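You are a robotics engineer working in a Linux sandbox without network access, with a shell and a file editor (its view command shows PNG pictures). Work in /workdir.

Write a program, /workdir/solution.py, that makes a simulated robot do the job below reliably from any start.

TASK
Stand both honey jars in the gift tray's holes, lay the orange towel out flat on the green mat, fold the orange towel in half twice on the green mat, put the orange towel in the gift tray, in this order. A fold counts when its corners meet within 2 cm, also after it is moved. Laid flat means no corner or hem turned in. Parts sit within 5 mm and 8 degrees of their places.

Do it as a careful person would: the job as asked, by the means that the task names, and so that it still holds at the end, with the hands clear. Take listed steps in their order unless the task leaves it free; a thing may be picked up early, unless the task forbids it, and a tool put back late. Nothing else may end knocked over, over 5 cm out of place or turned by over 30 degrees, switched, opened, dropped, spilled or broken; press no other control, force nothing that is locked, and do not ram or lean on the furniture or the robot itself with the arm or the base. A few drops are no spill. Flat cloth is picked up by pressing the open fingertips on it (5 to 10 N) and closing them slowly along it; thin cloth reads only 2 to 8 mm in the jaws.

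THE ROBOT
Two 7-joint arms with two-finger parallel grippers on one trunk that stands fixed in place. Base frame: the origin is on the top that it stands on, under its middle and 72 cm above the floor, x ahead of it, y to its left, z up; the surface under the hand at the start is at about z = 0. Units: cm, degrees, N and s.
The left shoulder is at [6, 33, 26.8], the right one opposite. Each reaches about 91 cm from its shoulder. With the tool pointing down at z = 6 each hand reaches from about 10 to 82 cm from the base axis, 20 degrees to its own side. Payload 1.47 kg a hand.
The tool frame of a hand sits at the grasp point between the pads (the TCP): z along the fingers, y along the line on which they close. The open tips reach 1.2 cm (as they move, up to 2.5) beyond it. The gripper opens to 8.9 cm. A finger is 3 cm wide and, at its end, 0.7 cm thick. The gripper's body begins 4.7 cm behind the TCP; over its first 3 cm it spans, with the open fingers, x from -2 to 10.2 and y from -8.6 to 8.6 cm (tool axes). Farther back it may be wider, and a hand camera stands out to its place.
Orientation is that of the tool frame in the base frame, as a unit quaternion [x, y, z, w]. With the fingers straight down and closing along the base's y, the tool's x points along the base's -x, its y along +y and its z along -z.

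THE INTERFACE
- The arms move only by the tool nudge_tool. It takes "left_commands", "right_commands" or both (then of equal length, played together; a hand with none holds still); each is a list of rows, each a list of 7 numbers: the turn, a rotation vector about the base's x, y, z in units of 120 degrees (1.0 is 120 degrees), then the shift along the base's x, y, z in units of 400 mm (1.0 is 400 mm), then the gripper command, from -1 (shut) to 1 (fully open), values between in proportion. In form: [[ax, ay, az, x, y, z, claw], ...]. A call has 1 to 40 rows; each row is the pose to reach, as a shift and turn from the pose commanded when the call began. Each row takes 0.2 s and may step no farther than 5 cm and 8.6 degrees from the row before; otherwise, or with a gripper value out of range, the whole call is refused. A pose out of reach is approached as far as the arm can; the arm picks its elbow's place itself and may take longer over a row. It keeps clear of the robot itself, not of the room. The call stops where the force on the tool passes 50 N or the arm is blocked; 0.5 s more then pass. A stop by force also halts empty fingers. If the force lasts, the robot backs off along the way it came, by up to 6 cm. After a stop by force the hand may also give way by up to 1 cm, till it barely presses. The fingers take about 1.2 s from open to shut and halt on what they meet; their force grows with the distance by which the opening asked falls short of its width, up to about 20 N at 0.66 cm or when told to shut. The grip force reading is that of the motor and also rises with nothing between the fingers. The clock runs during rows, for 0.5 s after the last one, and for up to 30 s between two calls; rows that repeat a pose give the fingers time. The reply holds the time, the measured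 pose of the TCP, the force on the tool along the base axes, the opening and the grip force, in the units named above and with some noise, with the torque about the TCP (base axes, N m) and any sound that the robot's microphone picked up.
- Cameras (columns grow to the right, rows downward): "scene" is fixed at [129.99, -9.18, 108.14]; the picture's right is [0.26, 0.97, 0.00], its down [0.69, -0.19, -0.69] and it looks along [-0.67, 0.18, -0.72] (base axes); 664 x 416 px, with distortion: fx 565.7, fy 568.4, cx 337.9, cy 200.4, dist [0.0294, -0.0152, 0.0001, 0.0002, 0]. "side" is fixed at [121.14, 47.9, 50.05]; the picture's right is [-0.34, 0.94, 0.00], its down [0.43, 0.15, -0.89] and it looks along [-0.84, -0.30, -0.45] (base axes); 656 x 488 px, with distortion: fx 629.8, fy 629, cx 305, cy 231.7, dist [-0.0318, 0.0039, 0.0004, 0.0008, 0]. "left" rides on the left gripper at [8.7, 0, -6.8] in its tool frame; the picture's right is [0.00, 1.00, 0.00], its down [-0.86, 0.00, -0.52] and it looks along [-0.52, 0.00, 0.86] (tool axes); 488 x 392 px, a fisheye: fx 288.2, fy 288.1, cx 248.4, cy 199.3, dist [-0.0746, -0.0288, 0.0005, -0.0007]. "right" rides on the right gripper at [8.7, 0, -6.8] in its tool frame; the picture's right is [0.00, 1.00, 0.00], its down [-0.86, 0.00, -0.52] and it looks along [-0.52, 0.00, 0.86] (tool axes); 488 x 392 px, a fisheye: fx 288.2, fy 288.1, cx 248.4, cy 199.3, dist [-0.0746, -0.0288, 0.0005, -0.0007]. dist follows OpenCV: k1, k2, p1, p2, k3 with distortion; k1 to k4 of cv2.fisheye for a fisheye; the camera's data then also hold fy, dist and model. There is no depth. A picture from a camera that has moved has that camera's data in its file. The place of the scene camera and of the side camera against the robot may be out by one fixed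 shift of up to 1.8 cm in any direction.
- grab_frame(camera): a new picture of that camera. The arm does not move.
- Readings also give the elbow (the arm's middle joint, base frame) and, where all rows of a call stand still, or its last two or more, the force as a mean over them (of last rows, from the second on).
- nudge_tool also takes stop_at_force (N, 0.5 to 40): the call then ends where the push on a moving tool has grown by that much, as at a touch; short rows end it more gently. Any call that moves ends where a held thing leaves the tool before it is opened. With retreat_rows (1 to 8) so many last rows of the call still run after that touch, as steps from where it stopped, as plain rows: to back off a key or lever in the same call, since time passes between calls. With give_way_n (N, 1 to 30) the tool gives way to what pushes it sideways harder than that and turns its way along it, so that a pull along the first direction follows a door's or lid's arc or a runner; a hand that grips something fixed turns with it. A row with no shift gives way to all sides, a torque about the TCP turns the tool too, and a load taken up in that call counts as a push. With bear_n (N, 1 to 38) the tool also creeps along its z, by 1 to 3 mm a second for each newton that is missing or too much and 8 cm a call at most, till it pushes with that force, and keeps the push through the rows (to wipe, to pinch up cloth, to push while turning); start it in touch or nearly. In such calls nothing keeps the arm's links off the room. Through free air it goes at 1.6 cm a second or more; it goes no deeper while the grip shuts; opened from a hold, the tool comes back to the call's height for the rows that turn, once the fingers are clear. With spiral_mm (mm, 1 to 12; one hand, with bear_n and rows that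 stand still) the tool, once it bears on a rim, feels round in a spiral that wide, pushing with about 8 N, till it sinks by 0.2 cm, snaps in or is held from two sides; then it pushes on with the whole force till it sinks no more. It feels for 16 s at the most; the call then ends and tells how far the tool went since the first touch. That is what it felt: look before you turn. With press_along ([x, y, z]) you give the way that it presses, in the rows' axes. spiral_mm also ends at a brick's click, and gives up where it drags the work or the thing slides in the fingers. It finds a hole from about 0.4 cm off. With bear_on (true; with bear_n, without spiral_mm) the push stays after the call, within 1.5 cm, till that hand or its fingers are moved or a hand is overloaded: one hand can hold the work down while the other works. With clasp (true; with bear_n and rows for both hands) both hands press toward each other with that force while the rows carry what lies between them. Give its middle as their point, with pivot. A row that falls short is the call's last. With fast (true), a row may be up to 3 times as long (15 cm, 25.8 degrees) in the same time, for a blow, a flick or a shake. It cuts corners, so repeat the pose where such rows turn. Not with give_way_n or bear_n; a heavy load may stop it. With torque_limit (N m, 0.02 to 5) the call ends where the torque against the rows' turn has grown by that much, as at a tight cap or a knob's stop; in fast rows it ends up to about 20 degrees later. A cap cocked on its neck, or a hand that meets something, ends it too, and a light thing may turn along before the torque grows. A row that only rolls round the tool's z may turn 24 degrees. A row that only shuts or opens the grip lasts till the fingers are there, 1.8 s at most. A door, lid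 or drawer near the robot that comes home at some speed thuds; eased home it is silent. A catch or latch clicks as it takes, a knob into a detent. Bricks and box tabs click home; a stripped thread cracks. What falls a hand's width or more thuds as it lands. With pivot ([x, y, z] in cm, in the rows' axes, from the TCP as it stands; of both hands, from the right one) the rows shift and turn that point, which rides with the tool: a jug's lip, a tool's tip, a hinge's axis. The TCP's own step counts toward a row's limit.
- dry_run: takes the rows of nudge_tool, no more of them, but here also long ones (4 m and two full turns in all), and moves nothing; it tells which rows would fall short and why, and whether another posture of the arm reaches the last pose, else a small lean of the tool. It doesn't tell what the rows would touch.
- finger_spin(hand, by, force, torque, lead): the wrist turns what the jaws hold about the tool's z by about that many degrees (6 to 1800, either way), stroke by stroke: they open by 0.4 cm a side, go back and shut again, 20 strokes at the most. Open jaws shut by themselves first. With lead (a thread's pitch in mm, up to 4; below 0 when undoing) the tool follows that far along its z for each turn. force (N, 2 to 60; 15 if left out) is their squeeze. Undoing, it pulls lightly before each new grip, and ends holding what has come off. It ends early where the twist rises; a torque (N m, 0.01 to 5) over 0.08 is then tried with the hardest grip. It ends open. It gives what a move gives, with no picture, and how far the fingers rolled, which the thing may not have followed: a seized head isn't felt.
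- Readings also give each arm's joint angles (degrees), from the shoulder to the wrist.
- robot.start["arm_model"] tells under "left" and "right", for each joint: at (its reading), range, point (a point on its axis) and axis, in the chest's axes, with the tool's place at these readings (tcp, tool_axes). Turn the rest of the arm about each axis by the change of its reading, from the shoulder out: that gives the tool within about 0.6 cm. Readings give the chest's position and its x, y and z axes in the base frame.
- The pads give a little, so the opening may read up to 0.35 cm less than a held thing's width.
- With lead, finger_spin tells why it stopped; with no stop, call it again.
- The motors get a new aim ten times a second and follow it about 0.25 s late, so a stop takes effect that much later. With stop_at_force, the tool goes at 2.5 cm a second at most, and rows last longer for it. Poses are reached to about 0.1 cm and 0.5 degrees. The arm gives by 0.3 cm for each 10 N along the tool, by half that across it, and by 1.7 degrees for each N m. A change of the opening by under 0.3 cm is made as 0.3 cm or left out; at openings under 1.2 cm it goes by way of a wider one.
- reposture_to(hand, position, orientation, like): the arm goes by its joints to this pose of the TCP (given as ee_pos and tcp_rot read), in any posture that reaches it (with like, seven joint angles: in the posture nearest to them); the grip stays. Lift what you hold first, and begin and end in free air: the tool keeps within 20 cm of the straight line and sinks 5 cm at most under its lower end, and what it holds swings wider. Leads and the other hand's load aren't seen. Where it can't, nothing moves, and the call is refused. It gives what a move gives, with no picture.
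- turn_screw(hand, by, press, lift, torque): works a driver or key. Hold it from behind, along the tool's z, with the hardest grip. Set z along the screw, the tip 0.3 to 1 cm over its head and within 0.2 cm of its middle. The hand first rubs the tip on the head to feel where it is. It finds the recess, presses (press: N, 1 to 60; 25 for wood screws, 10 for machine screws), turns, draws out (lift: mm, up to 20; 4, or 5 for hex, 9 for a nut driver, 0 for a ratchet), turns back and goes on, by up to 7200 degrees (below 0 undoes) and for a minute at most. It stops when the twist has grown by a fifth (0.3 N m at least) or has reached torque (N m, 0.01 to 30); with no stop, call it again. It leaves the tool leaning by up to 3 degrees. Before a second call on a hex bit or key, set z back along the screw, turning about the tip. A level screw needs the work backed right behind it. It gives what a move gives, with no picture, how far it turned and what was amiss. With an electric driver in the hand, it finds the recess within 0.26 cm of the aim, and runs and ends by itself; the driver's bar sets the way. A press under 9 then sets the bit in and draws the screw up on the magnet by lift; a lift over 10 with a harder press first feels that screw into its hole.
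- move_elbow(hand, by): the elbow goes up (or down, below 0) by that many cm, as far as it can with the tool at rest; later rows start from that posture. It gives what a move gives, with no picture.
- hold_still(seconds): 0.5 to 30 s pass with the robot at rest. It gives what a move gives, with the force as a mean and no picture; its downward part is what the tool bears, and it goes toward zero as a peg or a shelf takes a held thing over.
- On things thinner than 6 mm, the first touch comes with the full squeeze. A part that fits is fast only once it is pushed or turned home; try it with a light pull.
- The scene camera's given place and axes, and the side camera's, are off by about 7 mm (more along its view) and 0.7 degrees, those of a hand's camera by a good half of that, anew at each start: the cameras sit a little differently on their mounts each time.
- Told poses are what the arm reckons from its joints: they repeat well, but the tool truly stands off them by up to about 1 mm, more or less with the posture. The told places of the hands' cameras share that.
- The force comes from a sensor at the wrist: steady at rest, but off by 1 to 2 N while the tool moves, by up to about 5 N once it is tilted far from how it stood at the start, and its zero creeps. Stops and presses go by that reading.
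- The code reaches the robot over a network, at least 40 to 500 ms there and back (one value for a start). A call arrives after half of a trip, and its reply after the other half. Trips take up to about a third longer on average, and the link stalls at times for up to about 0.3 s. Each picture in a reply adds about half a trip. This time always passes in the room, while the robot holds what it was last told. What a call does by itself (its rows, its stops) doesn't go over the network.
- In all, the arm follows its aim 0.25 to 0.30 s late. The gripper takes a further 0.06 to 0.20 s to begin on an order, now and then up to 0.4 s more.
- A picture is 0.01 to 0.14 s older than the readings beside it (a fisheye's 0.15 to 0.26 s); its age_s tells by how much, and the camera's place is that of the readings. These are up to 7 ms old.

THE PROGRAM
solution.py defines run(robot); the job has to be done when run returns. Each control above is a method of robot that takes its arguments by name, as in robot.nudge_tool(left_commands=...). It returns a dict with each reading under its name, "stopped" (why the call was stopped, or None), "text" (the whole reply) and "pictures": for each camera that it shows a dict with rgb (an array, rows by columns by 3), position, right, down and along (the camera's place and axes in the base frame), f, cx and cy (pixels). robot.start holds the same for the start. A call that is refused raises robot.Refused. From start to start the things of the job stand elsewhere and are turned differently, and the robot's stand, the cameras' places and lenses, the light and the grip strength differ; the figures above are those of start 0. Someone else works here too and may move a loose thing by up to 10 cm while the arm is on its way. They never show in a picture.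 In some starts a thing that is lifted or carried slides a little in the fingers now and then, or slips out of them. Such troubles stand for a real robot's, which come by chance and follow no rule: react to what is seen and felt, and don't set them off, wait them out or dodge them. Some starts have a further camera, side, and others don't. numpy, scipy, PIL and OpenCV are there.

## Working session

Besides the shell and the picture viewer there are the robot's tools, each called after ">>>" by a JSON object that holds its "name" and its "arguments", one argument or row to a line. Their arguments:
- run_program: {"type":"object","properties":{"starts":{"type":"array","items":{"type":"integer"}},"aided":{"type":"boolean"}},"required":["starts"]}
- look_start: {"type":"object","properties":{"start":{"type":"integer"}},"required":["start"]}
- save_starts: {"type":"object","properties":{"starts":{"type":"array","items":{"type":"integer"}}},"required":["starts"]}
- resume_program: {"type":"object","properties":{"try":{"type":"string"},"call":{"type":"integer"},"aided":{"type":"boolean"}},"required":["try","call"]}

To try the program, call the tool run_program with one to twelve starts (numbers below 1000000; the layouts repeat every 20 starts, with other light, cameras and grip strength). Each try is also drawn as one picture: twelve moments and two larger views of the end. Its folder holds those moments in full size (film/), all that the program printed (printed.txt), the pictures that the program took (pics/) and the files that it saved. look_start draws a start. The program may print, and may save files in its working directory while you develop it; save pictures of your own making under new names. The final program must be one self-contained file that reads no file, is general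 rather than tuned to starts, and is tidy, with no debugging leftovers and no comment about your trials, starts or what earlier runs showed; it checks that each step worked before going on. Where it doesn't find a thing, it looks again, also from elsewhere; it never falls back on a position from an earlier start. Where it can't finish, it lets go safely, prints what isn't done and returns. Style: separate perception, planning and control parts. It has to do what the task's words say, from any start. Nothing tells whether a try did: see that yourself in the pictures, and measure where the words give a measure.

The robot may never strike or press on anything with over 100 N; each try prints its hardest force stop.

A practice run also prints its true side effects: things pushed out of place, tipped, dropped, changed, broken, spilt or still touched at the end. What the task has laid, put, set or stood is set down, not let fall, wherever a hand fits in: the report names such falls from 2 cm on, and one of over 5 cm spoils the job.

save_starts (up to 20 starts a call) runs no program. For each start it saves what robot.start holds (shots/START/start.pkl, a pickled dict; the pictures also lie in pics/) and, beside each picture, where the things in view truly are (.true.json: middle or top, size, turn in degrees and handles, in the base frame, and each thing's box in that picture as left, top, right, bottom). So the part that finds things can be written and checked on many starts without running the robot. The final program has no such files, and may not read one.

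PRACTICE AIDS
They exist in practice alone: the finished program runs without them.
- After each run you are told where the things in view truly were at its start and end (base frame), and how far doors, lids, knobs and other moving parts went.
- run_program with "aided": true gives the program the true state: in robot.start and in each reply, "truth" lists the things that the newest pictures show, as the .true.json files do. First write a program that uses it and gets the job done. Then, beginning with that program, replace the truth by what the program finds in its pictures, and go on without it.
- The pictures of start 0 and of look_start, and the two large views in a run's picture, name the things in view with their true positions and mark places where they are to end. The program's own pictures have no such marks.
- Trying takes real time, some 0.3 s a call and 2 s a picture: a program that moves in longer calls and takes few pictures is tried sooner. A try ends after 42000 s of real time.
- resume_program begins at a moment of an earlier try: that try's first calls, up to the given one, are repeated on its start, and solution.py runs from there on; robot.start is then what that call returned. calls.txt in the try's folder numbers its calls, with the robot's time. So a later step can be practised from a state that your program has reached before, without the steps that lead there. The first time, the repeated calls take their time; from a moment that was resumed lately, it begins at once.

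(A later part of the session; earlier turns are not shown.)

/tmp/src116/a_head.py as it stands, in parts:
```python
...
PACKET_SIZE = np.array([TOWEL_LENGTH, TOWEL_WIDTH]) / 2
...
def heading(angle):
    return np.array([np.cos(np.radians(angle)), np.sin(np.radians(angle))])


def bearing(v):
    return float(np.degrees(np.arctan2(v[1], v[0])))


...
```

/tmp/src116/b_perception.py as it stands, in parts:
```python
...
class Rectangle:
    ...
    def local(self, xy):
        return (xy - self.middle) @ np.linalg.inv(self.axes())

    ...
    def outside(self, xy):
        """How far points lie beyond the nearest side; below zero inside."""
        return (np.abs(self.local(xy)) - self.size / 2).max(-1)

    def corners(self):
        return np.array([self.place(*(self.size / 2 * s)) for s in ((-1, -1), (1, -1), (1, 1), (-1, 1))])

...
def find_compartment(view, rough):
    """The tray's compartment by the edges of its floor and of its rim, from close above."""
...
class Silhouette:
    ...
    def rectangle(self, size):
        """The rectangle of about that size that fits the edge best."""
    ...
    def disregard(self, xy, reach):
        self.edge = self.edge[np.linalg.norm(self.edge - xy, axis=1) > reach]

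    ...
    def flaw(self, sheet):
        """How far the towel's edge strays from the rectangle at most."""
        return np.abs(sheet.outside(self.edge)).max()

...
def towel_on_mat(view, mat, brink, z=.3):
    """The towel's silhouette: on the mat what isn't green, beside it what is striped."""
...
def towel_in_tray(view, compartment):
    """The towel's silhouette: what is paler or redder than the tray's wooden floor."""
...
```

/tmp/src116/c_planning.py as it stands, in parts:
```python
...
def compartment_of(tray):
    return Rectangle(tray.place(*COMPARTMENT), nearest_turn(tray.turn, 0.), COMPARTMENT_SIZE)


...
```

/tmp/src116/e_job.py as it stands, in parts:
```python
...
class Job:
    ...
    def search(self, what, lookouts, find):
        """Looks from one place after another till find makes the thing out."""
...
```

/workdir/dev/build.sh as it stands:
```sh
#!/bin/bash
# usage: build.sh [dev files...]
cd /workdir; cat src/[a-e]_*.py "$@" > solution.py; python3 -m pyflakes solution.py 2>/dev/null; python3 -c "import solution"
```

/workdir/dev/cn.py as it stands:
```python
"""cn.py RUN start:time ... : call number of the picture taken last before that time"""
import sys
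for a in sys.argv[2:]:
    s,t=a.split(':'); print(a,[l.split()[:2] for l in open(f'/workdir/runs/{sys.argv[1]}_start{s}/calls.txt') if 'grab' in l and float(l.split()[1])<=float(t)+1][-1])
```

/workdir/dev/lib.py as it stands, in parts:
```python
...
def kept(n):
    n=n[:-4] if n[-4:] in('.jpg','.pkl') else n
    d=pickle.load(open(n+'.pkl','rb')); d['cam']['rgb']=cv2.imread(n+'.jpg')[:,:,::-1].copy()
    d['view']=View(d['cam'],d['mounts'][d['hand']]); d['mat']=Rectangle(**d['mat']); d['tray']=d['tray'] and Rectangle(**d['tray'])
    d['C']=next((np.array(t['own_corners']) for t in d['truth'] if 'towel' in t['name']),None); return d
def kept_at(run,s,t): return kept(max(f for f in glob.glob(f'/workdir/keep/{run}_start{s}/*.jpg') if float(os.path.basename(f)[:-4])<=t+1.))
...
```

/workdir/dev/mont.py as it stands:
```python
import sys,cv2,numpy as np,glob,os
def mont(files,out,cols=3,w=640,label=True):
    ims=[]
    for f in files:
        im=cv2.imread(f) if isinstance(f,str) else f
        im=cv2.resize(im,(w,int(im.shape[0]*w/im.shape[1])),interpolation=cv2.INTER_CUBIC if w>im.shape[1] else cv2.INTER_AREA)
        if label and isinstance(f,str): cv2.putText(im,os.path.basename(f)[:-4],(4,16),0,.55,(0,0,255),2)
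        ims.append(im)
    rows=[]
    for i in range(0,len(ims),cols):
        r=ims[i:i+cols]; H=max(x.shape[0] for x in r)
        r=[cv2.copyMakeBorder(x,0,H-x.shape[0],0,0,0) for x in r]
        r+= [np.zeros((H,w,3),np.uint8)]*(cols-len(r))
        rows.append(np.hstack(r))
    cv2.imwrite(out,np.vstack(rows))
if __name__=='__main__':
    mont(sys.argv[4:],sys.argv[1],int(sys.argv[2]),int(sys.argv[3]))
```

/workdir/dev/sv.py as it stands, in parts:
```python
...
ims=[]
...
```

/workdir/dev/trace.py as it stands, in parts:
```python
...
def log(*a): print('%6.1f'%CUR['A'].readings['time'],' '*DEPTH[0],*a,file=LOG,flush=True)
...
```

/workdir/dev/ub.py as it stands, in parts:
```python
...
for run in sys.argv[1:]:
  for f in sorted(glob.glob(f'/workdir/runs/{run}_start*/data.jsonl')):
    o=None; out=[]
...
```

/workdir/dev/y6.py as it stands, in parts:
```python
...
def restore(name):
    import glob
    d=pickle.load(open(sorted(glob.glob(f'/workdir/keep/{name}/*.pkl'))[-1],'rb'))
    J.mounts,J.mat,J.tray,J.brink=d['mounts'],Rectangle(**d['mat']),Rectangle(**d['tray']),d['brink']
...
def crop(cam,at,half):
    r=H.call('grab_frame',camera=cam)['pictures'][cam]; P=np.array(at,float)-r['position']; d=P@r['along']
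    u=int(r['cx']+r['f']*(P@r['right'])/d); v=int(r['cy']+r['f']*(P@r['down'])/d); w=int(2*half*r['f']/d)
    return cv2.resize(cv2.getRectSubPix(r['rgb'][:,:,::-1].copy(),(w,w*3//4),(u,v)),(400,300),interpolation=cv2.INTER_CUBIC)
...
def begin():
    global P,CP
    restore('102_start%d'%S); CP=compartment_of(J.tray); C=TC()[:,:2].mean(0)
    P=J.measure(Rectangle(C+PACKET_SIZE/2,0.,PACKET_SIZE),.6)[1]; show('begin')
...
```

View /workdir/dev/m.png

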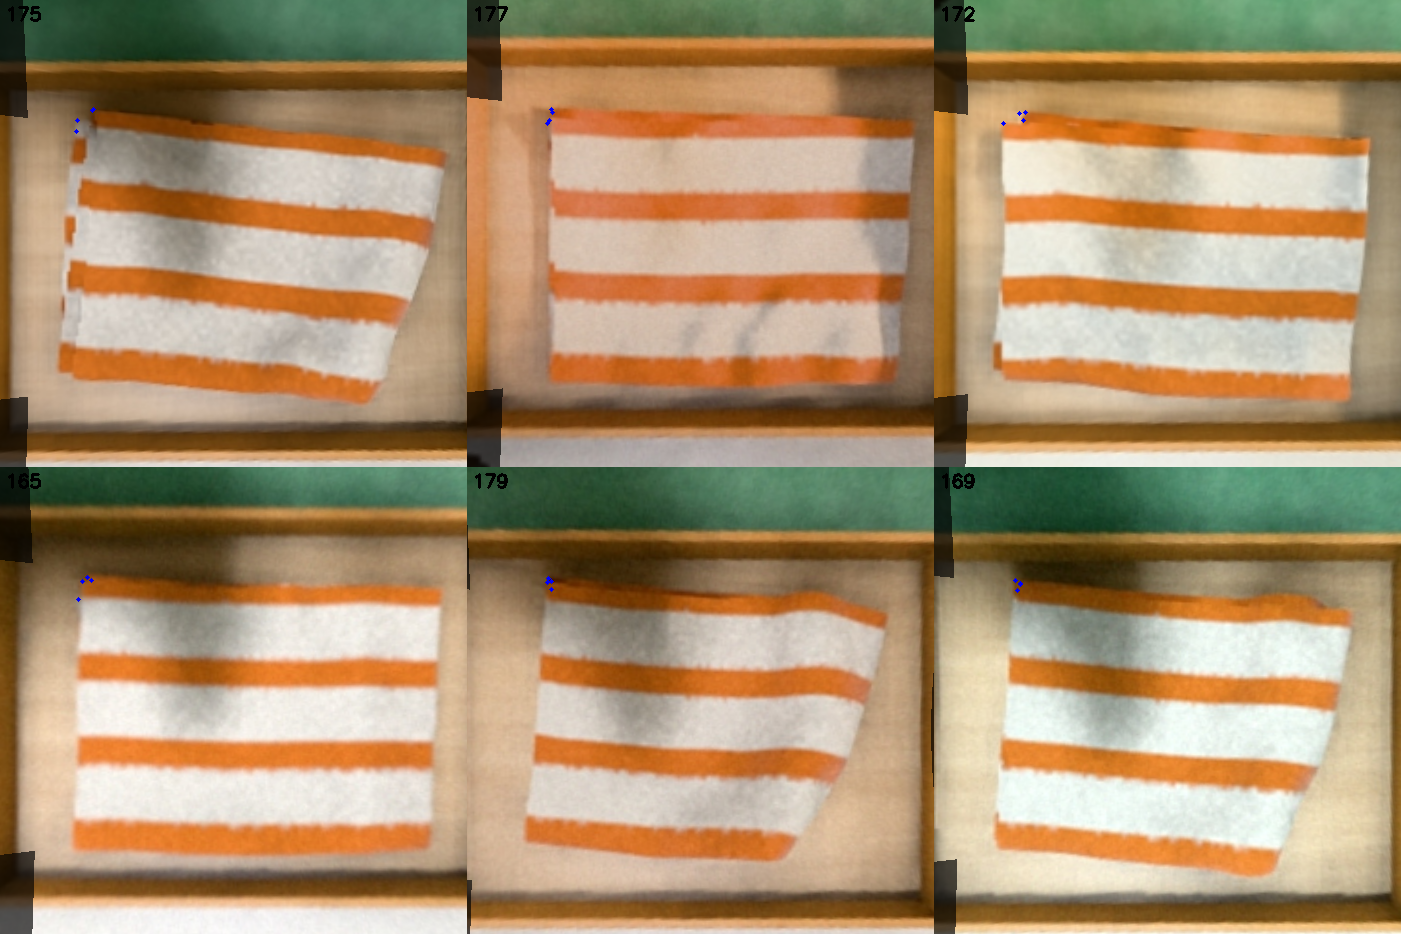

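```bash
cd /workdir; python3 - <<'E'
exec(open('/workdir/dev/lib.py').read())
for s,t in ((175,1874),(177,597),(179,1157),(169,1246),(167,688),(165,734)):
    d=kept_at('117',s,t)
    print([t for t in d['truth'] if 'towel' in t['name']])
print([t for t in d['truth'] if 'towel' not in t['name']])
E
cat dev/y6.py; cat dev/q.py
```

```text
[{'name': 'orange towel', 'centre': [47.8, 42.7, 1.1], 'corners': [[37.7, 34.5, 0.7], [60.0, 36.6, 0.8], [55.2, 51.1, 0.6], [36.8, 49.5, 1.5]], 'top_z': 3.6, 'own_corners': [[37.7, 34.5, 0.7], [38.6, 33.9, 0.7], [39.0, 34.1, 1.6], [37.6, 35.1, 0.6]], 'lies_open': 0.25}]
[{'name': 'orange towel', 'centre': [27.8, 53.4, 0.9], 'corners': [[17.6, 45.4, 0.8], [39.1, 46.1, 1.4], [38.2, 61.7, 0.6], [17.6, 61.5, 1.5]], 'top_z': 2.3, 'own_corners': [[17.2, 46.0, 0.6], [18.0, 46.2, 2.3], [17.7, 45.3, 1.2], [17.6, 45.4, 0.8]], 'lies_open': 0.26}]
[{'name': 'orange towel', 'centre': [37.9, 52.2, 1.4], 'corners': [[28.9, 43.9, 1.2], [49.4, 45.9, 0.6], [42.4, 60.0, 3.9], [27.8, 59.6, 1.7]], 'top_z': 5.4, 'own_corners': [[28.9, 44.4, 0.6], [29.2, 44.5, 2.4], [28.9, 43.9, 1.2], [29.0, 44.0, 1.0]], 'lies_open': 0.22}]
[{'name': 'orange towel', 'centre': [37.9, 52.4, 1.2], 'corners': [[28.6, 44.0, 1.2], [48.9, 46.0, 0.7], [43.7, 60.7, 3.4], [27.7, 60.0, 1.1]], 'top_z': 3.9, 'own_corners': [[28.5, 44.4, 0.6], [29.0, 44.2, 1.4], [28.6, 44.0, 1.2], [28.8, 44.1, 0.8]], 'lies_open': 0.23}]
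[{'name': 'orange towel', 'centre': [27.3, 52.2, 1.5], 'corners': [[18.6, 43.8, 1.2], [38.8, 46.0, 0.6], [31.2, 60.2, 3.4], [17.7, 59.8, 1.7]], 'top_z': 4.8, 'own_corners': [[18.4, 44.6, 0.6], [18.7, 44.1, 1.4], [18.6, 43.8, 1.2], [18.4, 44.2, 0.9]], 'lies_open': 0.22}]
[{'name': 'orange towel', 'centre': [47.8, 43.3, 0.9], 'corners': [[37.8, 35.2, 1.0], [59.0, 36.0, 1.5], [58.4, 51.5, 0.6], [37.4, 51.4, 1.8]], 'top_z': 2.0, 'own_corners': [[37.1, 36.4, 0.6], [37.6, 35.5, 1.3], [37.8, 35.2, 1.0], [38.0, 35.3, 0.8]], 'lies_open': 0.26}]
[{'name': 'little honey jar', 'centre': [29.9, 50.1, 4.3], 'size': [5.2, 5.2, 7.6], 'yaw': 172.0, 'tilt': 0, 'foot_top_z': [0.5, 8.1]}, {'name': 'little honey jar', 'centre': [29.7, 36.0, 4.3], 'size': [5.2, 5.2, 7.6], 'yaw': 142.0, 'tilt': 0, 'foot_top_z': [0.5, 8.1]}, {'name': 'green mat', 'top': [40.0, 5.5, 0.0], 'size': [51.0, 46.0], 'yaw': 90.0}, {'name': 'gift tray', 'top': [47.5, 43.0, 0.5], 'size': [20.4, 27.5], 'yaw': 90.0}, {'name': 'gift tray', 'centre': [44.0, 43.0, 1.8], 'size': [22.0, 36.0, 3.6], 'yaw': 90.0, 'tilt': 0, 'foot_top_z': [0.0, 3.6]}]

# ---- resume harness: each queue entry is a python snippet
def say(*a): log('>',*a)
def restore(name):
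    import glob
    d=pickle.load(open(sorted(glob.glob(f'/workdir/keep/{name}/*.pkl'))[-1],'rb'))
    J.mounts,J.mat,J.tray,J.brink=d['mounts'],Rectangle(**d['mat']),Rectangle(**d['tray']),d['brink']
def _run(robot):
    Q=json.load(open('/workdir/dev/queue.json')); P=Q.pop(0); json.dump(Q,open('/workdir/dev/queue.json','w'))
    J=globals()['J']=Job(robot); H=globals()['H']=J.hands; H.call('hold_still',seconds=.5)
    try: exec(P,globals())
    except Setback as e: say('!!',e)
def TC(): return np.array(tw()['own_corners'])
def show(tag):
    C=TC(); say(tag,'spread %.1f'%max(np.linalg.norm(a-b) for a in C for b in C),'at',C[3,:2],str(np.round(C-[*C[3,:2],0],1).tolist()).replace(' ',''),'w %.2f %.2f'%(H.width('left'),H.width('right')))


def crop(cam,at,half):
    r=H.call('grab_frame',camera=cam)['pictures'][cam]; P=np.array(at,float)-r['position']; d=P@r['along']
    u=int(r['cx']+r['f']*(P@r['right'])/d); v=int(r['cy']+r['f']*(P@r['down'])/d); w=int(2*half*r['f']/d)
    return cv2.resize(cv2.getRectSubPix(r['rgb'][:,:,::-1].copy(),(w,w*3//4),(u,v)),(400,300),interpolation=cv2.INTER_CUBIC)
def see(tag,at=None,half=17.,cams=('scene','side')):
    at=[*(H.tips('left')[:2]-[0,5]),3.] if at is None else at; show(tag)
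    im=np.vstack([crop(c,at,half) for c in cams]); cv2.putText(im,tag,(4,18),0,.6,(0,0,255),2); cv2.imwrite('%s/see_%06.1f.png'%(KEEP,H.readings['time']),im)
def begin():
    global P,CP
    restore('102_start%d'%S); CP=compartment_of(J.tray); C=TC()[:,:2].mean(0)
    P=J.measure(Rectangle(C+PACKET_SIZE/2,0.,PACKET_SIZE),.6)[1]; show('begin')
def result(): v,cp=J.look_into_tray(); c=towel_in_tray(v,cp); R=c.rectangle(PACKET_SIZE); show('result %s flaw %.1f'%(fmt(R),c.flaw(R))); return R
def watch_pack(tags='',way_in=None):
    def look(tag,at=None):
        if tag in tags.split(): see(tag,at)
    pleat,held_up=raising_spine(P); at=[*P.middle,3.]
    H.pinch({'right':pleat},6.,1.8); H.carry({'right':[held_up]},step=2.); look('up',at)
    way=clamping_spine(P,H.tips('right'))
    H.travel({'left':changed(way[0],shift=(0.,9.,8.))}); H.move({'left':way},step=2.5)
    H.carry({'left':[changed(way[-1],gap=gap) for gap in (3.,1.5,0.,0.)]}); look('clamp',at)
    along,outward=P.axes()
    H.move({'right':[changed(held_up,shift=(*2.*along,-1.))]}); H.set_gap(['right'],4.)
    H.move({'right':[changed(H.aim['right'],shift=(*(x*along+y*outward),z)) for x,y,z in ((2.,-4.,5.),(2.,-20.,12.))]}); look('released',at)
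    W=(way_in or over_the_rim)(H.tips('left')[:2],CP); part=[]
    for k,p in enumerate(W):
        part.append(p)
        if 'way%d'%k in tags or k==len(W)-1: H.move({'left':part},step=2.); part=[]; look('way%d'%k)
    H.let_go(['left'],3.); result()
def shape(lifts=((8.5,40.),)):
    pleat,held_up=raising_spine(P); H.pinch({'right':pleat},6.,1.8); T=H.tips('right'); o=P.axes()[1]
    for z,pitch in lifts:
        H.carry({'right':[fingertips('right',T[:2],z,P.turn+90.,0.,pitch*o)]},step=2.); show('up'); say('tips',H.tips('right'))
        for w in (watching(T[:2]+[-8,8],30.,180.,31.),watching(T[:2]+[-5,20],11.,270.,-24.)):
            H.move({'left':[watching(T[:2]+[-5,24],28.,225.,0.),w]}); H.snapshot('left')
def flat():
    C=TC()[:,:2]; cloth,R=J.measure(Rectangle(C.mean(0),0.,np.array([31.5,43.])))
    J.hem_phase=sum(cloth.stripe_phase(R.place(-R.size[0]/2,y),R.axes()[0]) for y in (-8.,0.,8.))
    say('flat',fmt(R),'flaw %.1f open %.2f top %.1f'%(cloth.flaw(R),tw()['lies_open'],tw()['top_z']),'diag %.1f %.1f'%(np.linalg.norm(C[0]-C[2]),np.linalg.norm(C[1]-C[3]))); return R
def unshear(R,by,force=4.):
    a,b=R.place(-12,17),R.place(12,-17); d=unit(b-a); yaw=nearest_turn(bearing(d)+90,180.)
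    H.reach_down({'left':fingertips('left',a,0.,yaw),'right':fingertips('right',b,0.,yaw)})
    H.follow({h:[H.aim[h]]*3+[changed(H.aim[h],shift=(*(k*d*by/2),0.))]*2 for h,k in zip(HANDS,(-1,1))},step=.3,bear_n=force,press_along=[0,0,-1])
    C=TC(); say('pulled diag %.1f %.1f'%(np.linalg.norm(C[0]-C[2]),np.linalg.norm(C[1]-C[3])),H.readings['left_wrist_force'],H.readings['right_wrist_force'])
    H.rise(HANDS)
def inward(R,tag): say(tag,*['(%4.1f %4.1f z%3.1f)'%(*(R.size/2-np.abs(R.local(t[:2]))),t[2]) for t in TC()[ORDER]])
def order():
    global ORDER; C=TC(); ORDER=[np.argmax((C-C.mean(0))[:,:2]@s) for s in ((-1,1),(-1,-1),(1,-1),(1,1))]
def reverse(R,side,gaps=(2.6,4.4,3.2,4.8),root=4.8,force=6.):
    hand=HANDS[side<0]; tip=R.place(R.size[0]/2,side*R.size[1]/2); u=-unit(np.array([1,side])@R.axes()); yaw=nearest_turn(bearing(u)+90.,180.)
    W=[raised(fingertips(hand,tip+(root-g/2)*u,.2,yaw,g),.45) for g in gaps]
    H.reach_down({hand:raised(W[0],-.45)})
    H.follow({hand:[W[0]]*2+[p for a,b in zip(W,W[1:]) for p in np.linspace(a,b,6)]},bear_n=force,press_along=[0,0,-1]); H.rise([hand]); inward(R,'reversed %d'%side)

def F1():
    C=TC()[:,:2]; return J.measure(Rectangle(C.mean(0)-[10.7,0],0.,np.array([21.5,31.5])),.6)[1]
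def forces(): return [np.round(H.readings[h+'_wrist_force'],1) for h in HANDS]
def beartest(R):
    G=both_hands(R.middle,R.size[0]-3.2,0.,R.turn,180.+R.turn,gap=5.); H.reach_down(G); say('down',hs(),forces())
    for n in (1,1,3,6):
        t=H.readings['time']; H.follow({h:[H.aim[h]]*n for h in HANDS},bear_n=11.,press_along=[0,0,-1]); say(n,'%.2f'%(H.readings['time']-t),[round(H.at(h)[2],2) for h in HANDS],forces())
    say(H.readings['text'][:900].replace('\n',' / '))
def pinch2(R,gap=5.,force=11.,dwell=8,inset=1.6,to=1.3,rows=7,off=0.,finish=True):
    order(); P=TC()[ORDER]; w=lambda C:np.array([C[0,1]-C[1,1],C[3,1]-C[2,1]])
    C=TC(); top=sorted(([0,1],[2,3]),key=lambda l:-C[l,2].sum()); W=lambda:np.array([np.ptp(TC()[l,1]) for l in top]); W0=W()
    H.reach_down(both_hands(R.middle+[0,off],R.size[0]-2*inset,0.,R.turn,180.+R.turn,gap=gap))
    H.follow({h:[H.aim[h]]*dwell+[changed(H.aim[h],gap=g) for g in np.linspace(gap,to,rows)] for h in HANDS},bear_n=force,press_along=[0,0,-1]); g=W0-W()
    H.set_gap(HANDS,0.); H.rise(HANDS,2.); g2=W0-W(); H.rise(HANDS,3.)
    say('gap %.1f F%d dwell %d inset %.1f off %.1f:'%(gap,force,dwell,inset,off),'w %.2f %.2f'%(H.width('left'),H.width('right')),g,g2,W0-W())
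    if finish and min(W0-W())>6.2:
        size=np.array([R.size[1]/2,R.size[0]]); crease=np.array([min(J.brink-4.,56.)-size[0],max(J.mat.corners()[:,1].min()+size[1]/2+2.5,0.)])
        H.carry(in_turn(*combing(R,H.span(),J.brink,crease,35)),step=2.2); show('laid')
    H.put_back(HANDS)
import sys,json; json.dump(sys.argv[1:],open('/workdir/dev/queue.json','w'))
```

```bash
cd /workdir; cat > dev/pq.py <<'E'
"""pq.py RUN : corners of the packet relative to layer 2 (along length outward, toward spine, up) through the steps"""
exec(open('/workdir/dev/lib.py').read())
import re
for run in sys.argv[1:]:
  for f in sorted(glob.glob(f'/workdir/runs/{run}_start*/log.txt')):
    o=None; n=0; turn=None; seen=0
    for l in open(f):
        w=l.split(); m=re.search(r'C(\[\[.*?\]\])',l)
        if len(w)<2 or not m: continue
        C=np.array(json.loads(m.group(1))); k=w[1]
        if k=='spread': o=[np.argmax((C-C.mean(0))[:,:2]@s) for s in ((-1,1),(-1,-1),(1,-1),(1,1))]; n=0
        if k=='fold': n+=1
        if k=='note': n=0
        if k=='fold' and n==2: print('\n'+f.split('start')[1][:3],w[0][:-2].rjust(4),end=' ')
        if n==2 and k in('fold','press_out','fold_twice','pack'):
            mid=np.array(json.loads(re.search(r' m(\[.*?\])',l).group(1))); c=C[o]
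            t=bearing(mid-c.mean(0)[:2])-36.2; A=np.array([-heading(t),heading(t+90)])
            d=(c-c[1])[:,:2]@A.T
            print(k[:2]+k[-1],'%.1f'%max(np.linalg.norm(a-b) for a in C for b in C),'(%4.1f %4.1f|%4.1f|%4.1f %4.1f)'%(*d[0],d[2,0],*d[3]),end=' ')
E
python3 dev/pq.py 114 117; python3 dev/cn.py 117 167:573;  awk '$1>570 && $1<645' runs/117_start167/log.txt | cut -c1-90; sed -n 175,200p runs/117_start167/calls.txt | cut -c1-100
```

```text
140  564 fod 2.5 ( 1.3  2.1| 0.0|-0.3  0.4) prt 1.8 ( 0.9  1.5|-0.0|-0.4  0.5) foe 1.8 ( 0.9  1.6|-0.0|-0.4  0.5) prt 1.1 (-0.2  0.4| 0.2|-0.0  0.7) pak 1.1 (-0.2  0.4| 0.2|-0.0  0.7) 
141  498 fod 1.4 ( 0.6  1.1|-0.3|-0.2  0.3) prt 3.6 ( 1.8  3.0|-0.2|-0.2  0.3) prt 3.7 ( 1.9  3.0|-0.3|-0.2  0.3) 
143  491 fod 2.5 ( 1.3  1.9| 0.1| 0.2  0.4) prt 1.4 ( 0.7  1.2| 0.1| 0.2  0.5) foe 1.5 ( 0.8  1.2| 0.1| 0.2  0.5) prt 1.4 ( 0.3  0.9| 0.1| 0.4  0.8) prt 1.2 ( 0.2  0.2| 0.1| 0.3  0.6) pak 1.2 ( 0.2  0.2| 0.1| 0.3  0.6) 
144  517 fod 0.8 (-0.1  0.5| 0.0|-0.3  0.5) prt 0.8 (-0.1  0.4|-0.0|-0.3  0.5) foe 0.8 (-0.1  0.5|-0.0|-0.3  0.5) prt 0.7 (-0.1  0.4|-0.1|-0.3  0.4) pak 0.7 (-0.1  0.4|-0.1|-0.3  0.4) 
146  441 fod 2.6 ( 1.8  1.3| 0.5| 1.7  1.8) prt 2.6 ( 1.8  1.4| 0.5| 1.6  1.8) prt 2.5 ( 1.8  1.3| 0.4| 1.7  1.6) 
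146 1025 fod 2.8 ( 1.9  1.9| 0.5| 0.3  0.6) prt 2.6 ( 1.8  1.7| 0.4| 0.2  0.7) prt 2.1 ( 1.5  1.4| 0.4| 0.3  0.7) foe 2.1 ( 1.5  1.4| 0.4| 0.3  0.7) prt 1.3 ( 0.7  0.8| 0.5| 0.5  0.4) pak 1.3 ( 0.7  0.8| 0.5| 0.5  0.4) 
150  566 fod 2.2 ( 1.1  2.0| 0.0|-0.1  0.5) prt 1.6 ( 0.8  1.3|-0.0|-0.0  0.6) foe 1.6 ( 0.9  1.3| 0.1|-0.0  0.5) prt 1.0 ( 0.1  0.4| 0.1|-0.0  0.4) pak 1.0 ( 0.1  0.4| 0.1|-0.0  0.4) 
151  495 fod 0.9 ( 0.4  0.7| 0.2| 0.3  0.7) prt 0.9 ( 0.2  0.5| 0.2| 0.3  0.7) foe 1.0 ( 0.2  0.7| 0.2| 0.2  0.7) prt 1.0 (-0.0  0.5| 0.2| 0.2  0.7) pak 1.0 (-0.0  0.5| 0.2| 0.2  0.7) 
154  470 fod 2.3 ( 1.2  1.9| 0.2|-0.1  0.2) prt 1.2 ( 0.7  1.0| 0.3|-0.1  0.3) foe 1.3 ( 0.7  1.0| 0.2|-0.1  0.3) prt 0.9 ( 0.4  0.6| 0.2|-0.1  0.2) pak 0.9 ( 0.4  0.6| 0.2|-0.1  0.2) 
158  512 fod 0.7 ( 0.4  0.4| 0.2| 0.0  0.5) prt 0.7 ( 0.4  0.5| 0.1|-0.0  0.5) foe 0.7 ( 0.4  0.5| 0.2|-0.0  0.4) prt 1.3 ( 0.0  0.0| 0.2| 0.1  0.3) prt 1.2 ( 0.1  0.0| 0.3| 0.1  0.2) 
160  488 fod 2.5 ( 1.0  2.3|-0.1|-0.3  0.5) prt 1.3 ( 0.6  1.1| 0.1|-0.2  0.5) foe 1.2 ( 0.5  1.1|-0.0|-0.2  0.4) prt 0.9 ( 0.2  0.6| 0.0|-0.2  0.3) pak 0.9 ( 0.2  0.6| 0.0|-0.2  0.3) 
162 1906 fod 1.1 ( 0.2  0.5| 0.0|-0.3  0.6) prt 1.2 ( 0.3  0.4|-0.0|-0.2  0.5) foe 1.3 ( 0.3  0.5|-0.0|-0.2  0.6) prt 1.1 (-0.2  0.7| 0.2| 0.1  0.6) pak 1.1 (-0.2  0.7| 0.2| 0.1  0.6) 
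165  573 fod 2.6 ( 1.2  2.2|-0.2| 0.6  1.1) prt 1.9 ( 1.0  1.6|-0.2| 0.5  1.1) foe 2.1 ( 0.9  1.7|-0.3| 0.5  1.2) prt 1.4 ( 0.2  0.3|-0.2| 0.7  1.2) pak 1.4 ( 0.2  0.3|-0.2| 0.7  1.2) 
167  523 fod 1.0 (-0.1  0.7| 0.1| 0.1  0.7) prt 1.0 (-0.2  0.6| 0.1| 0.0  0.7) foe 0.9 (-0.1  0.6| 0.2| 0.1  0.6) prt 0.9 (-0.1  0.4| 0.2| 0.1  0.6) prt 1.0 (-0.1  0.3| 0.2| 0.1  0.8) 
168  508 fod 2.4 ( 1.1  2.2|-0.1|-0.3  0.6) prt 1.3 ( 0.6  1.1|-0.0|-0.2  0.6) foe 1.3 ( 0.7  1.1|-0.0|-0.2  0.6) pak 0.9 ( 0.3  0.8|-0.1|-0.3  0.3) 
169 1081 fod 2.3 ( 1.0  2.1|-0.1| 0.0  0.6) prt 1.2 ( 0.5  1.1|-0.2|-0.1  0.6) foe 1.2 ( 0.4  1.1|-0.2|-0.1  0.6) prt 0.9 (-0.2  0.7|-0.2| 0.1  0.5) prt 1.0 (-0.4  0.2|-0.2| 0.1  0.4) 
172  783 fod 3.0 ( 1.8  2.1| 0.5| 0.2  0.6) prt 2.5 ( 1.6  1.7| 0.4| 0.1  0.6) foe 2.7 ( 1.6  1.9| 0.5| 0.2  0.6) prt 1.6 ( 0.8  1.0| 0.4| 0.2  0.4) pak 1.6 ( 0.8  1.0| 0.4| 0.2  0.4) 
173 1416 fod 2.5 ( 1.4  1.9| 0.3| 0.9  2.4) prt 2.5 ( 1.4  1.9| 0.3| 0.9  2.4) prt 2.7 ( 1.7  2.0| 0.6| 1.1  2.4) 
173 1891 fod 1.8 ( 0.9  0.8| 0.5| 0.6  0.9) prt 1.6 ( 0.9  0.8| 0.4| 0.6  1.0) foe 1.7 ( 1.0  0.9| 0.5| 0.6  0.9) pak 1.5 ( 0.7  0.7| 0.5| 0.5  0.6) 
175 1724 fod 1.3 ( 0.1  0.4| 1.0| 0.7  0.9) prt 1.4 ( 0.2  0.5| 1.0| 0.8  0.9) foe 1.5 ( 0.2  0.6| 1.0| 0.7  0.8) prt 2.0 (-0.4  0.2| 0.8| 0.9  1.3) pak 2.0 (-0.4  0.2| 0.8| 0.9  1.3) 
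176  656 fod 2.3 ( 1.0  2.1|-0.4| 0.0  0.7) prt 1.3 ( 0.4  1.2|-0.4| 0.1  0.8) foe 1.5 ( 0.3  1.3|-0.5|-0.0  0.7) prt 1.1 ( 0.1  0.7|-0.3| 0.1  0.8) pak 1.1 ( 0.1  0.7|-0.3| 0.1  0.8) 
177  485 fod 1.6 ( 0.0  0.8|-0.1| 0.2  0.7) prt 1.6 (-0.1  0.6|-0.0| 0.2  0.6) foe 1.7 (-0.1  0.7|-0.1| 0.2  0.5) pak 1.9 (-0.3  0.9| 0.1| 0.5  0.7) 
179  989 fod 2.3 ( 0.5  2.1|-0.1|-0.2  0.5) prt 1.8 ( 0.1  1.3|-0.1|-0.1  0.5) foe 1.9 ( 0.1  1.3|-0.1|-0.1  0.5) prt 1.7 (-0.3  0.8|-0.1|-0.1  0.4) prt 6.8 ( 0.0 -0.2| 0.1| 0.1  0.5) 
179 1870 fod 1.3 ( 0.9  0.2| 1.2| 0.8  0.6) prt 1.3 ( 0.9  0.3| 1.2| 0.7  0.6) foe 1.2 ( 0.8  0.4| 1.1| 0.7  0.5) pak 1.3 ( 0.2  0.2| 1.2| 0.5  0.6) 167:573 ['213', '574.0']
 573.9   rectangle R([30.3  7.8] 6.8 [21.7 16.1] 0.1)
 573.9    sides [8.3 8.3]
 573.9   shortfall 0.56 1.04
 573.9    sides [8.1 8. ]
 573.9   shortfall 0.13 0.59
 573.9   flaw 0.27
 573.9  fold_twice R([30.3  7.8] 6.8 [21.7 16.1] 0.1) l[23.1,8.6,18.9] w8.84 r[31.0,-51.1,
 578.3   locate_tray 
 585.7   rectangle R([30.3  7.8] 6.9 [21.7 16.1] 0.0)
 606.7    gather  l[31.1,51.2,28.0] w8.84 r[36.2,14.8,4.8] w0.52 C[[22.2,1.6,0.1],[22.5,1.
 629.8   take_spine  l[32.5,16.7,6.4] w0.40 r[42.6,-5.7,22.2] w4.04 C[[24.3,5.3,0.1],[24.6
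 641.1   let_go  l[27.5,58.0,10.5] w2.96 r[42.7,-5.7,22.2] w4.04 C[[17.9,46.0,0.6],[18.1,4
 643.5   rectangle R([27.5 53.2] -1.6 [18.3 16.2] 2.7)
 643.5   rectangle R([28.2 53.2] -0.7 [19.6 16.2] -0.3)
 643.5    sides [8.3 8.2]
 643.5   shortfall 0.74 0.73
 643.5    sides [8.6 0. ]
 643.5   shortfall 0.43 -14.82
 643.5   flaw 1.20
175 466.5 s nudge_tool
176 467.7 s nudge_tool
177 472.1 s nudge_tool
178 472.1 s grab_frame
179 477.3 s nudge_tool
180 478.4 s move_elbow
181 481.0 s nudge_tool
182 486.2 s nudge_tool
183 492.0 s nudge_tool
184 493.4 s nudge_tool
185 494.8 s nudge_tool
186 494.9 s grab_frame
187 495.1 s grab_frame
188 504.8 s nudge_tool
189 507.2 s nudge_tool
190 509.0 s nudge_tool
191 510.1 s nudge_tool
192 511.5 s nudge_tool
193 516.7 s nudge_tool
194 518.0 s reposture_to
195 519.2 s reposture_to
196 523.4 s nudge_tool
197 523.4 s grab_frame
198 527.6 s nudge_tool
199 531.8 s nudge_tool
200 534.4 s nudge_tool
```

```bash
cd /workdir; cat > dev/pe.py <<'E'
"""pe.py RUN.. : measured features of packets against the truth"""
exec(open('/workdir/dev/lib.py').read())
for run in sys.argv[1:]:
  for f in sorted(glob.glob(f'/workdir/runs/{run}_start*/data.jsonl')):
    o=None; done=set(); L=[l.split() for l in open(f.replace('data.jsonl','log.txt')) if 'shortfall' in l]
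    for r in map(json.loads,open(f)):
        C=np.array(r['C'])
        if r['tag']=='spread': o=[np.argmax((C-C.mean(0))[:,:2]@s) for s in ((-1,1),(-1,-1),(1,-1),(1,1))]
        if r['tag']!='rect' or np.prod(r['size'])>500 or o is None or r['pic'] in done: continue
        sf=[w[2:4] for w in L if abs(float(w[0])-r['t'])<.2]
        if not sf: continue
        done.add(r['pic']); d=kept(r['pic']); v=d['view']; intray=d['tray'].outside(C[0,:2])<0
        if intray:
            cl=towel_in_tray(v,find_compartment(v,compartment_of(d['tray']))); cl.disregard(cl.rectangle(PACKET_SIZE).corners()[2],9.)
        else: cl=towel_on_mat(v,d['mat'],d['brink'],.6)
        R=cl.rectangle(PACKET_SIZE); x,y=R.local(cl.edge).T; k=np.abs(y+R.size[1]/2-2.5)<1.5
        c=R.local(C[o,:2]); D=max(np.linalg.norm(a-b) for a in C for b in C)
        print(f.split('start')[1][:3],'%4d'%r['t'],'T' if intray else 'M','D %.1f'%D,'dx %.1f (12: %4.1f 34: %4.1f) dy %.1f dz %.1f'%(np.ptp(c[:,0]),c[1,0]-c[0,0],c[2,0]-c[3,0],np.ptp(c[:,1]),np.ptp(C[:,2])),'len %.1f'%np.ptp(x[k]),'fl %.1f'%cl.flaw(R),'sk %4.1f'%R.skew,*sf[0],'|',*sf[1])
E
python3 dev/pe.py 114 117 | sort -k3,3 -k5,5n
```

```text
158  572 M D 0.7 dx 0.4 (12:  0.4 34: -0.2) dy 0.5 dz 0.5 len 0.1 fl 0.2 sk -0.1 0.31 0.64 | 0.20 0.46
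144  572 M D 0.8 dx 0.3 (12: -0.1 34: -0.2) dy 0.5 dz 0.8 len 0.2 fl 0.2 sk -0.3 0.66 0.44 | 0.37 0.56
167  573 M D 0.9 dx 0.2 (12: -0.1 34: -0.0) dy 0.6 dz 0.9 len 21.7 fl 0.3 sk  0.1 0.56 1.04 | 0.13 0.59
151  551 M D 1.0 dx 0.2 (12:  0.2 34: -0.0) dy 0.7 dz 1.0 len 22.1 fl 0.4 sk -0.3 0.64 0.86 | 0.14 0.56
160  547 M D 1.2 dx 0.7 (12:  0.5 34: -0.2) dy 1.1 dz 0.7 len 22.1 fl 0.4 sk -1.2 1.22 0.17 | 0.35 -0.13
169 1138 M D 1.2 dx 0.6 (12:  0.4 34:  0.1) dy 1.1 dz 0.5 len 22.3 fl 0.5 sk -1.0 1.11 0.37 | 0.29 0.70
179 1927 M D 1.2 dx 1.1 (12:  0.8 34: -0.4) dy 0.5 dz 0.8 len 0.2 fl 0.7 sk  1.2 0.62 0.26 | 0.61 -0.60
154  529 M D 1.3 dx 0.8 (12:  0.7 34: -0.3) dy 1.0 dz 0.7 len 22.3 fl 0.6 sk -1.8 1.16 0.41 | 0.26 0.93
162 1966 M D 1.3 dx 0.5 (12:  0.3 34: -0.2) dy 0.6 dz 1.2 len 0.1 fl 0.2 sk -1.4 0.64 0.72 | 0.30 0.28
168  562 M D 1.3 dx 0.9 (12:  0.7 34: -0.2) dy 1.1 dz 0.5 len 0.6 fl 0.7 sk -2.0 1.09 0.34 | 0.30 0.83
143  550 M D 1.5 dx 0.8 (12:  0.8 34:  0.1) dy 1.2 dz 1.3 len 22.4 fl 0.4 sk -1.4 1.41 0.33 | 0.37 0.91
175 1781 M D 1.5 dx 1.0 (12:  0.2 34: -0.3) dy 0.8 dz 1.3 len 22.5 fl 0.6 sk  0.2 0.51 0.80 | 1.07 -0.57
176  713 M D 1.5 dx 0.9 (12:  0.3 34:  0.5) dy 1.3 dz 0.8 len 0.4 fl 0.4 sk -1.2 1.32 0.63 | 0.36 0.88
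150  623 M D 1.6 dx 0.9 (12:  0.9 34: -0.1) dy 1.3 dz 0.8 len 22.4 fl 0.6 sk -1.5 1.18 0.28 | 0.30 0.93
173 1946 M D 1.7 dx 1.0 (12:  1.0 34:  0.1) dy 0.9 dz 1.3 len 22.3 fl 0.4 sk -0.9 0.82 1.10 | 0.22 0.46
177  536 M D 1.7 dx 0.3 (12: -0.1 34:  0.3) dy 0.7 dz 1.7 len 0.1 fl 0.4 sk -0.5 0.57 0.99 | 0.22 0.60
140  625 M D 1.8 dx 1.3 (12:  0.9 34: -0.4) dy 1.6 dz 0.7 len 22.5 fl 0.6 sk -1.6 1.41 0.15 | 0.26 0.84
179 1047 M D 1.9 dx 0.2 (12:  0.1 34: -0.0) dy 1.3 dz 1.7 len 0.1 fl 0.4 sk -1.1 1.42 0.16 | 0.50 0.51
146 1105 M D 2.1 dx 1.6 (12:  1.6 34: -0.1) dy 1.4 dz 1.3 len 1.2 fl 0.9 sk -3.4 1.20 0.82 | 0.25 0.90
165  635 M D 2.1 dx 1.2 (12:  0.9 34:  0.8) dy 1.7 dz 0.4 len 0.9 fl 0.8 sk -0.9 1.51 1.06 | 0.53 0.96
146  520 M D 2.5 dx 1.8 (12:  1.8 34:  1.3) dy 1.7 dz 0.9 len 0.1 fl 0.9 sk -1.2 1.30 2.05 | 0.41 0.79
146 1082 M D 2.5 dx 1.9 (12:  1.9 34: -0.2) dy 1.8 dz 1.3 len 1.6 fl 1.2 sk -4.1 1.56 0.37 | 0.26 0.89
146  497 M D 2.6 dx 1.8 (12:  1.8 34:  1.2) dy 1.8 dz 1.0 len 0.1 fl 1.0 sk -1.0 1.34 1.94 | 0.47 0.83
173 1472 M D 2.6 dx 1.7 (12:  1.7 34:  0.5) dy 2.3 dz 0.8 len 22.4 fl 1.0 sk -0.7 1.79 2.07 | 0.34 0.69
172  842 M D 2.7 dx 1.8 (12:  1.8 34: -0.3) dy 1.9 dz 1.3 len 1.5 fl 1.2 sk -4.9 1.55 0.21 | 0.40 0.77
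173 1495 M D 2.7 dx 1.7 (12:  1.7 34:  0.6) dy 2.4 dz 0.8 len 1.3 fl 1.0 sk -1.6 1.79 2.16 | 0.37 0.69
144  656 T D 0.7 dx 0.3 (12: -0.1 34: -0.2) dy 0.4 dz 0.7 len 21.1 fl 0.7 sk  0.4 0.44 0.18 | 0.32 -15.75
154  618 T D 0.9 dx 0.5 (12:  0.4 34: -0.3) dy 0.7 dz 0.7 len 21.2 fl 0.5 sk -3.2 1.48 1.00 | 0.60 -14.86
160  634 T D 0.9 dx 0.4 (12:  0.2 34: -0.2) dy 0.6 dz 0.7 len 21.8 fl 0.3 sk -2.1 0.97 0.27 | 0.07 -15.08
167  643 T D 0.9 dx 0.3 (12: -0.1 34: -0.1) dy 0.5 dz 0.9 len 20.3 fl 1.2 sk -0.4 0.74 0.73 | 0.43 -14.82
167  666 T D 0.9 dx 0.3 (12: -0.1 34: -0.1) dy 0.6 dz 0.9 len 20.3 fl 1.1 sk -0.3 0.44 0.77 | 0.39 -14.87
168  622 T D 0.9 dx 0.6 (12:  0.4 34: -0.2) dy 0.8 dz 0.5 len 21.8 fl 0.4 sk -1.8 0.85 0.03 | 0.19 -15.20
169 1222 T D 0.9 dx 0.3 (12: -0.1 34:  0.3) dy 0.7 dz 0.9 len 20.2 fl 0.5 sk -1.1 0.87 0.35 | 0.76 -15.09
150  713 T D 1.0 dx 0.1 (12:  0.1 34: -0.1) dy 0.4 dz 1.0 len 21.3 fl 0.3 sk -1.2 0.63 0.47 | 0.20 -15.15
151  637 T D 1.0 dx 0.3 (12: -0.0 34:  0.1) dy 0.7 dz 0.9 len 21.2 fl 0.2 sk -1.2 0.74 0.87 | 0.14 -15.11
167  688 T D 1.0 dx 0.3 (12: -0.1 34: -0.0) dy 0.8 dz 0.8 len 20.1 fl 1.1 sk -1.9 1.21 1.54 | 0.35 -13.95
169 1246 T D 1.0 dx 0.5 (12: -0.4 34:  0.3) dy 0.4 dz 0.8 len 20.1 fl 0.5 sk -0.1 0.59 0.66 | 0.70 -15.07
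140  716 T D 1.1 dx 0.4 (12: -0.2 34: -0.2) dy 0.7 dz 1.0 len 21.5 fl 0.4 sk -0.2 0.76 0.72 | 0.18 -15.05
160  610 T D 1.1 dx 0.4 (12:  0.2 34: -0.2) dy 0.9 dz 0.8 len 21.6 fl 0.3 sk -2.1 1.11 -0.09 | 0.15 -15.09
162 2067 T D 1.1 dx 0.4 (12: -0.2 34: -0.0) dy 0.7 dz 1.1 len 21.6 fl 0.3 sk -1.0 0.88 0.65 | 0.25 -15.36
176  802 T D 1.1 dx 0.4 (12:  0.1 34:  0.4) dy 0.8 dz 0.8 len 21.5 fl 0.2 sk -1.4 0.69 0.60 | 0.13 -15.03
143  669 T D 1.2 dx 0.3 (12:  0.2 34:  0.2) dy 0.6 dz 1.0 len 21.4 fl 0.6 sk -0.3 0.49 0.42 | 0.25 -15.38
169 1198 T D 1.2 dx 0.3 (12: -0.0 34:  0.3) dy 0.8 dz 1.0 len 20.3 fl 0.5 sk -1.5 1.06 0.25 | 0.81 -15.08
146 1197 T D 1.3 dx 0.7 (12:  0.7 34: -0.0) dy 0.8 dz 1.1 len 22.0 fl 0.8 sk -4.0 1.33 0.91 | 0.17 -14.92
162 2038 T D 1.3 dx 0.3 (12: -0.2 34: -0.0) dy 0.8 dz 1.2 len 21.7 fl 0.4 sk -1.9 1.10 0.40 | 0.25 -15.45
176  778 T D 1.3 dx 0.6 (12:  0.2 34:  0.4) dy 1.1 dz 0.8 len 21.6 fl 0.4 sk -2.3 1.14 0.45 | 0.13 -14.96
179 1990 T D 1.3 dx 1.2 (12:  0.2 34: -0.7) dy 0.6 dz 0.6 len 21.4 fl 1.1 sk -0.3 0.23 0.14 | 0.46 -15.57
143  643 T D 1.4 dx 0.4 (12:  0.3 34:  0.3) dy 0.9 dz 1.1 len 21.5 fl 0.6 sk -3.3 1.69 1.28 | 0.22 -15.00
165  734 T D 1.4 dx 0.9 (12:  0.2 34:  0.9) dy 1.2 dz 0.7 len 21.4 fl 0.2 sk -0.7 0.47 1.18 | 0.11 -14.93
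165  704 T D 1.5 dx 1.0 (12:  0.6 34:  1.0) dy 1.3 dz 0.7 len 21.9 fl 0.5 sk -2.8 1.21 1.30 | 0.23 -14.77
173 2006 T D 1.5 dx 0.7 (12:  0.7 34:  0.0) dy 0.7 dz 1.3 len 21.0 fl 0.4 sk -1.4 0.75 0.75 | 0.12 -14.93
172  944 T D 1.6 dx 0.9 (12:  0.9 34: -0.2) dy 1.0 dz 1.3 len 22.1 fl 0.5 sk -2.3 0.77 0.02 | 0.18 -15.28
179 1133 T D 1.7 dx 0.3 (12: -0.3 34: -0.0) dy 0.8 dz 1.6 len 20.1 fl 0.6 sk -1.1 1.13 0.29 | 0.64 -14.71
179 1109 T D 1.8 dx 0.2 (12: -0.2 34:  0.1) dy 1.1 dz 1.7 len 20.2 fl 0.6 sk -2.0 1.60 0.30 | 0.56 -14.74
179 1157 T D 1.8 dx 0.4 (12: -0.4 34:  0.1) dy 0.6 dz 1.8 len 20.3 fl 0.6 sk -0.4 1.23 0.44 | 0.43 -14.80
177  597 T D 1.9 dx 0.8 (12: -0.3 34:  0.4) dy 0.9 dz 1.7 len 21.7 fl 0.2 sk -0.8 0.67 0.67 | 0.16 -15.22
175 1849 T D 2.0 dx 1.4 (12: -0.5 34: -0.1) dy 1.3 dz 1.2 len 22.1 fl 0.8 sk  0.2 0.66 1.04 | 0.00 -15.19
175 1874 T D 2.0 dx 1.3 (12: -0.4 34:  0.0) dy 1.3 dz 1.0 len 22.0 fl 0.7 sk -0.4 0.48 1.17 | -0.01 -15.25
172  917 T D 2.2 dx 1.1 (12:  1.1 34: -0.1) dy 1.6 dz 1.4 len 21.9 fl 0.9 sk -4.0 1.34 -0.37 | 0.25 -15.31
```

```bash
cd /workdir; python3 - <<'E'
s=open('dev/y6.py').read()
s=s.replace("def begin():","def begin(run='117'):").replace("restore('102_start%d'%S)","restore('%s_start%d'%(run,S))")
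s=s.replace("    im=np.vstack([crop(c,at,half) for c in cams]);","    ims=[]\n    for c in cams:\n        try: ims.append(crop(c,at,half))\n        except Setback: pass\n    im=np.vstack(ims);")
open('dev/y6.py','w').write(s)
E
cat dev/sv.py; dev/build.sh dev/trace.py dev/y6.py; python3 dev/q.py "begin();watch_pack('up clamp released way1 way2 way3 way4 way5 way6')"
```

```text
"""sv.py N cols w : 'see' pictures and the last snapshot of the last N tries"""
exec(open('/workdir/dev/lib.py').read())
ims=[]
for d in sorted(glob.glob('/workdir/runs/*'),key=os.path.getmtime)[-int(sys.argv[1]):]:
    K='/workdir/keep/'+os.path.basename(d); new=[cv2.imread(f) for f in sorted(glob.glob(K+'/see_*.png'))]
    for f in sorted(glob.glob(K+'/*.jpg'))[-int((sys.argv+['1'])[4]):]:
        im=cv2.imread(f)[:300,44:444].copy(); cv2.putText(im,os.path.basename(d),(4,16),0,.5,(0,0,255),1)
        new.append(np.vstack([im,0*im]) if new and new[0].shape[0]>300 else im)
    ims+=new
mont(ims,'/workdir/dev/m.png',int(sys.argv[2]),int(sys.argv[3]))
```

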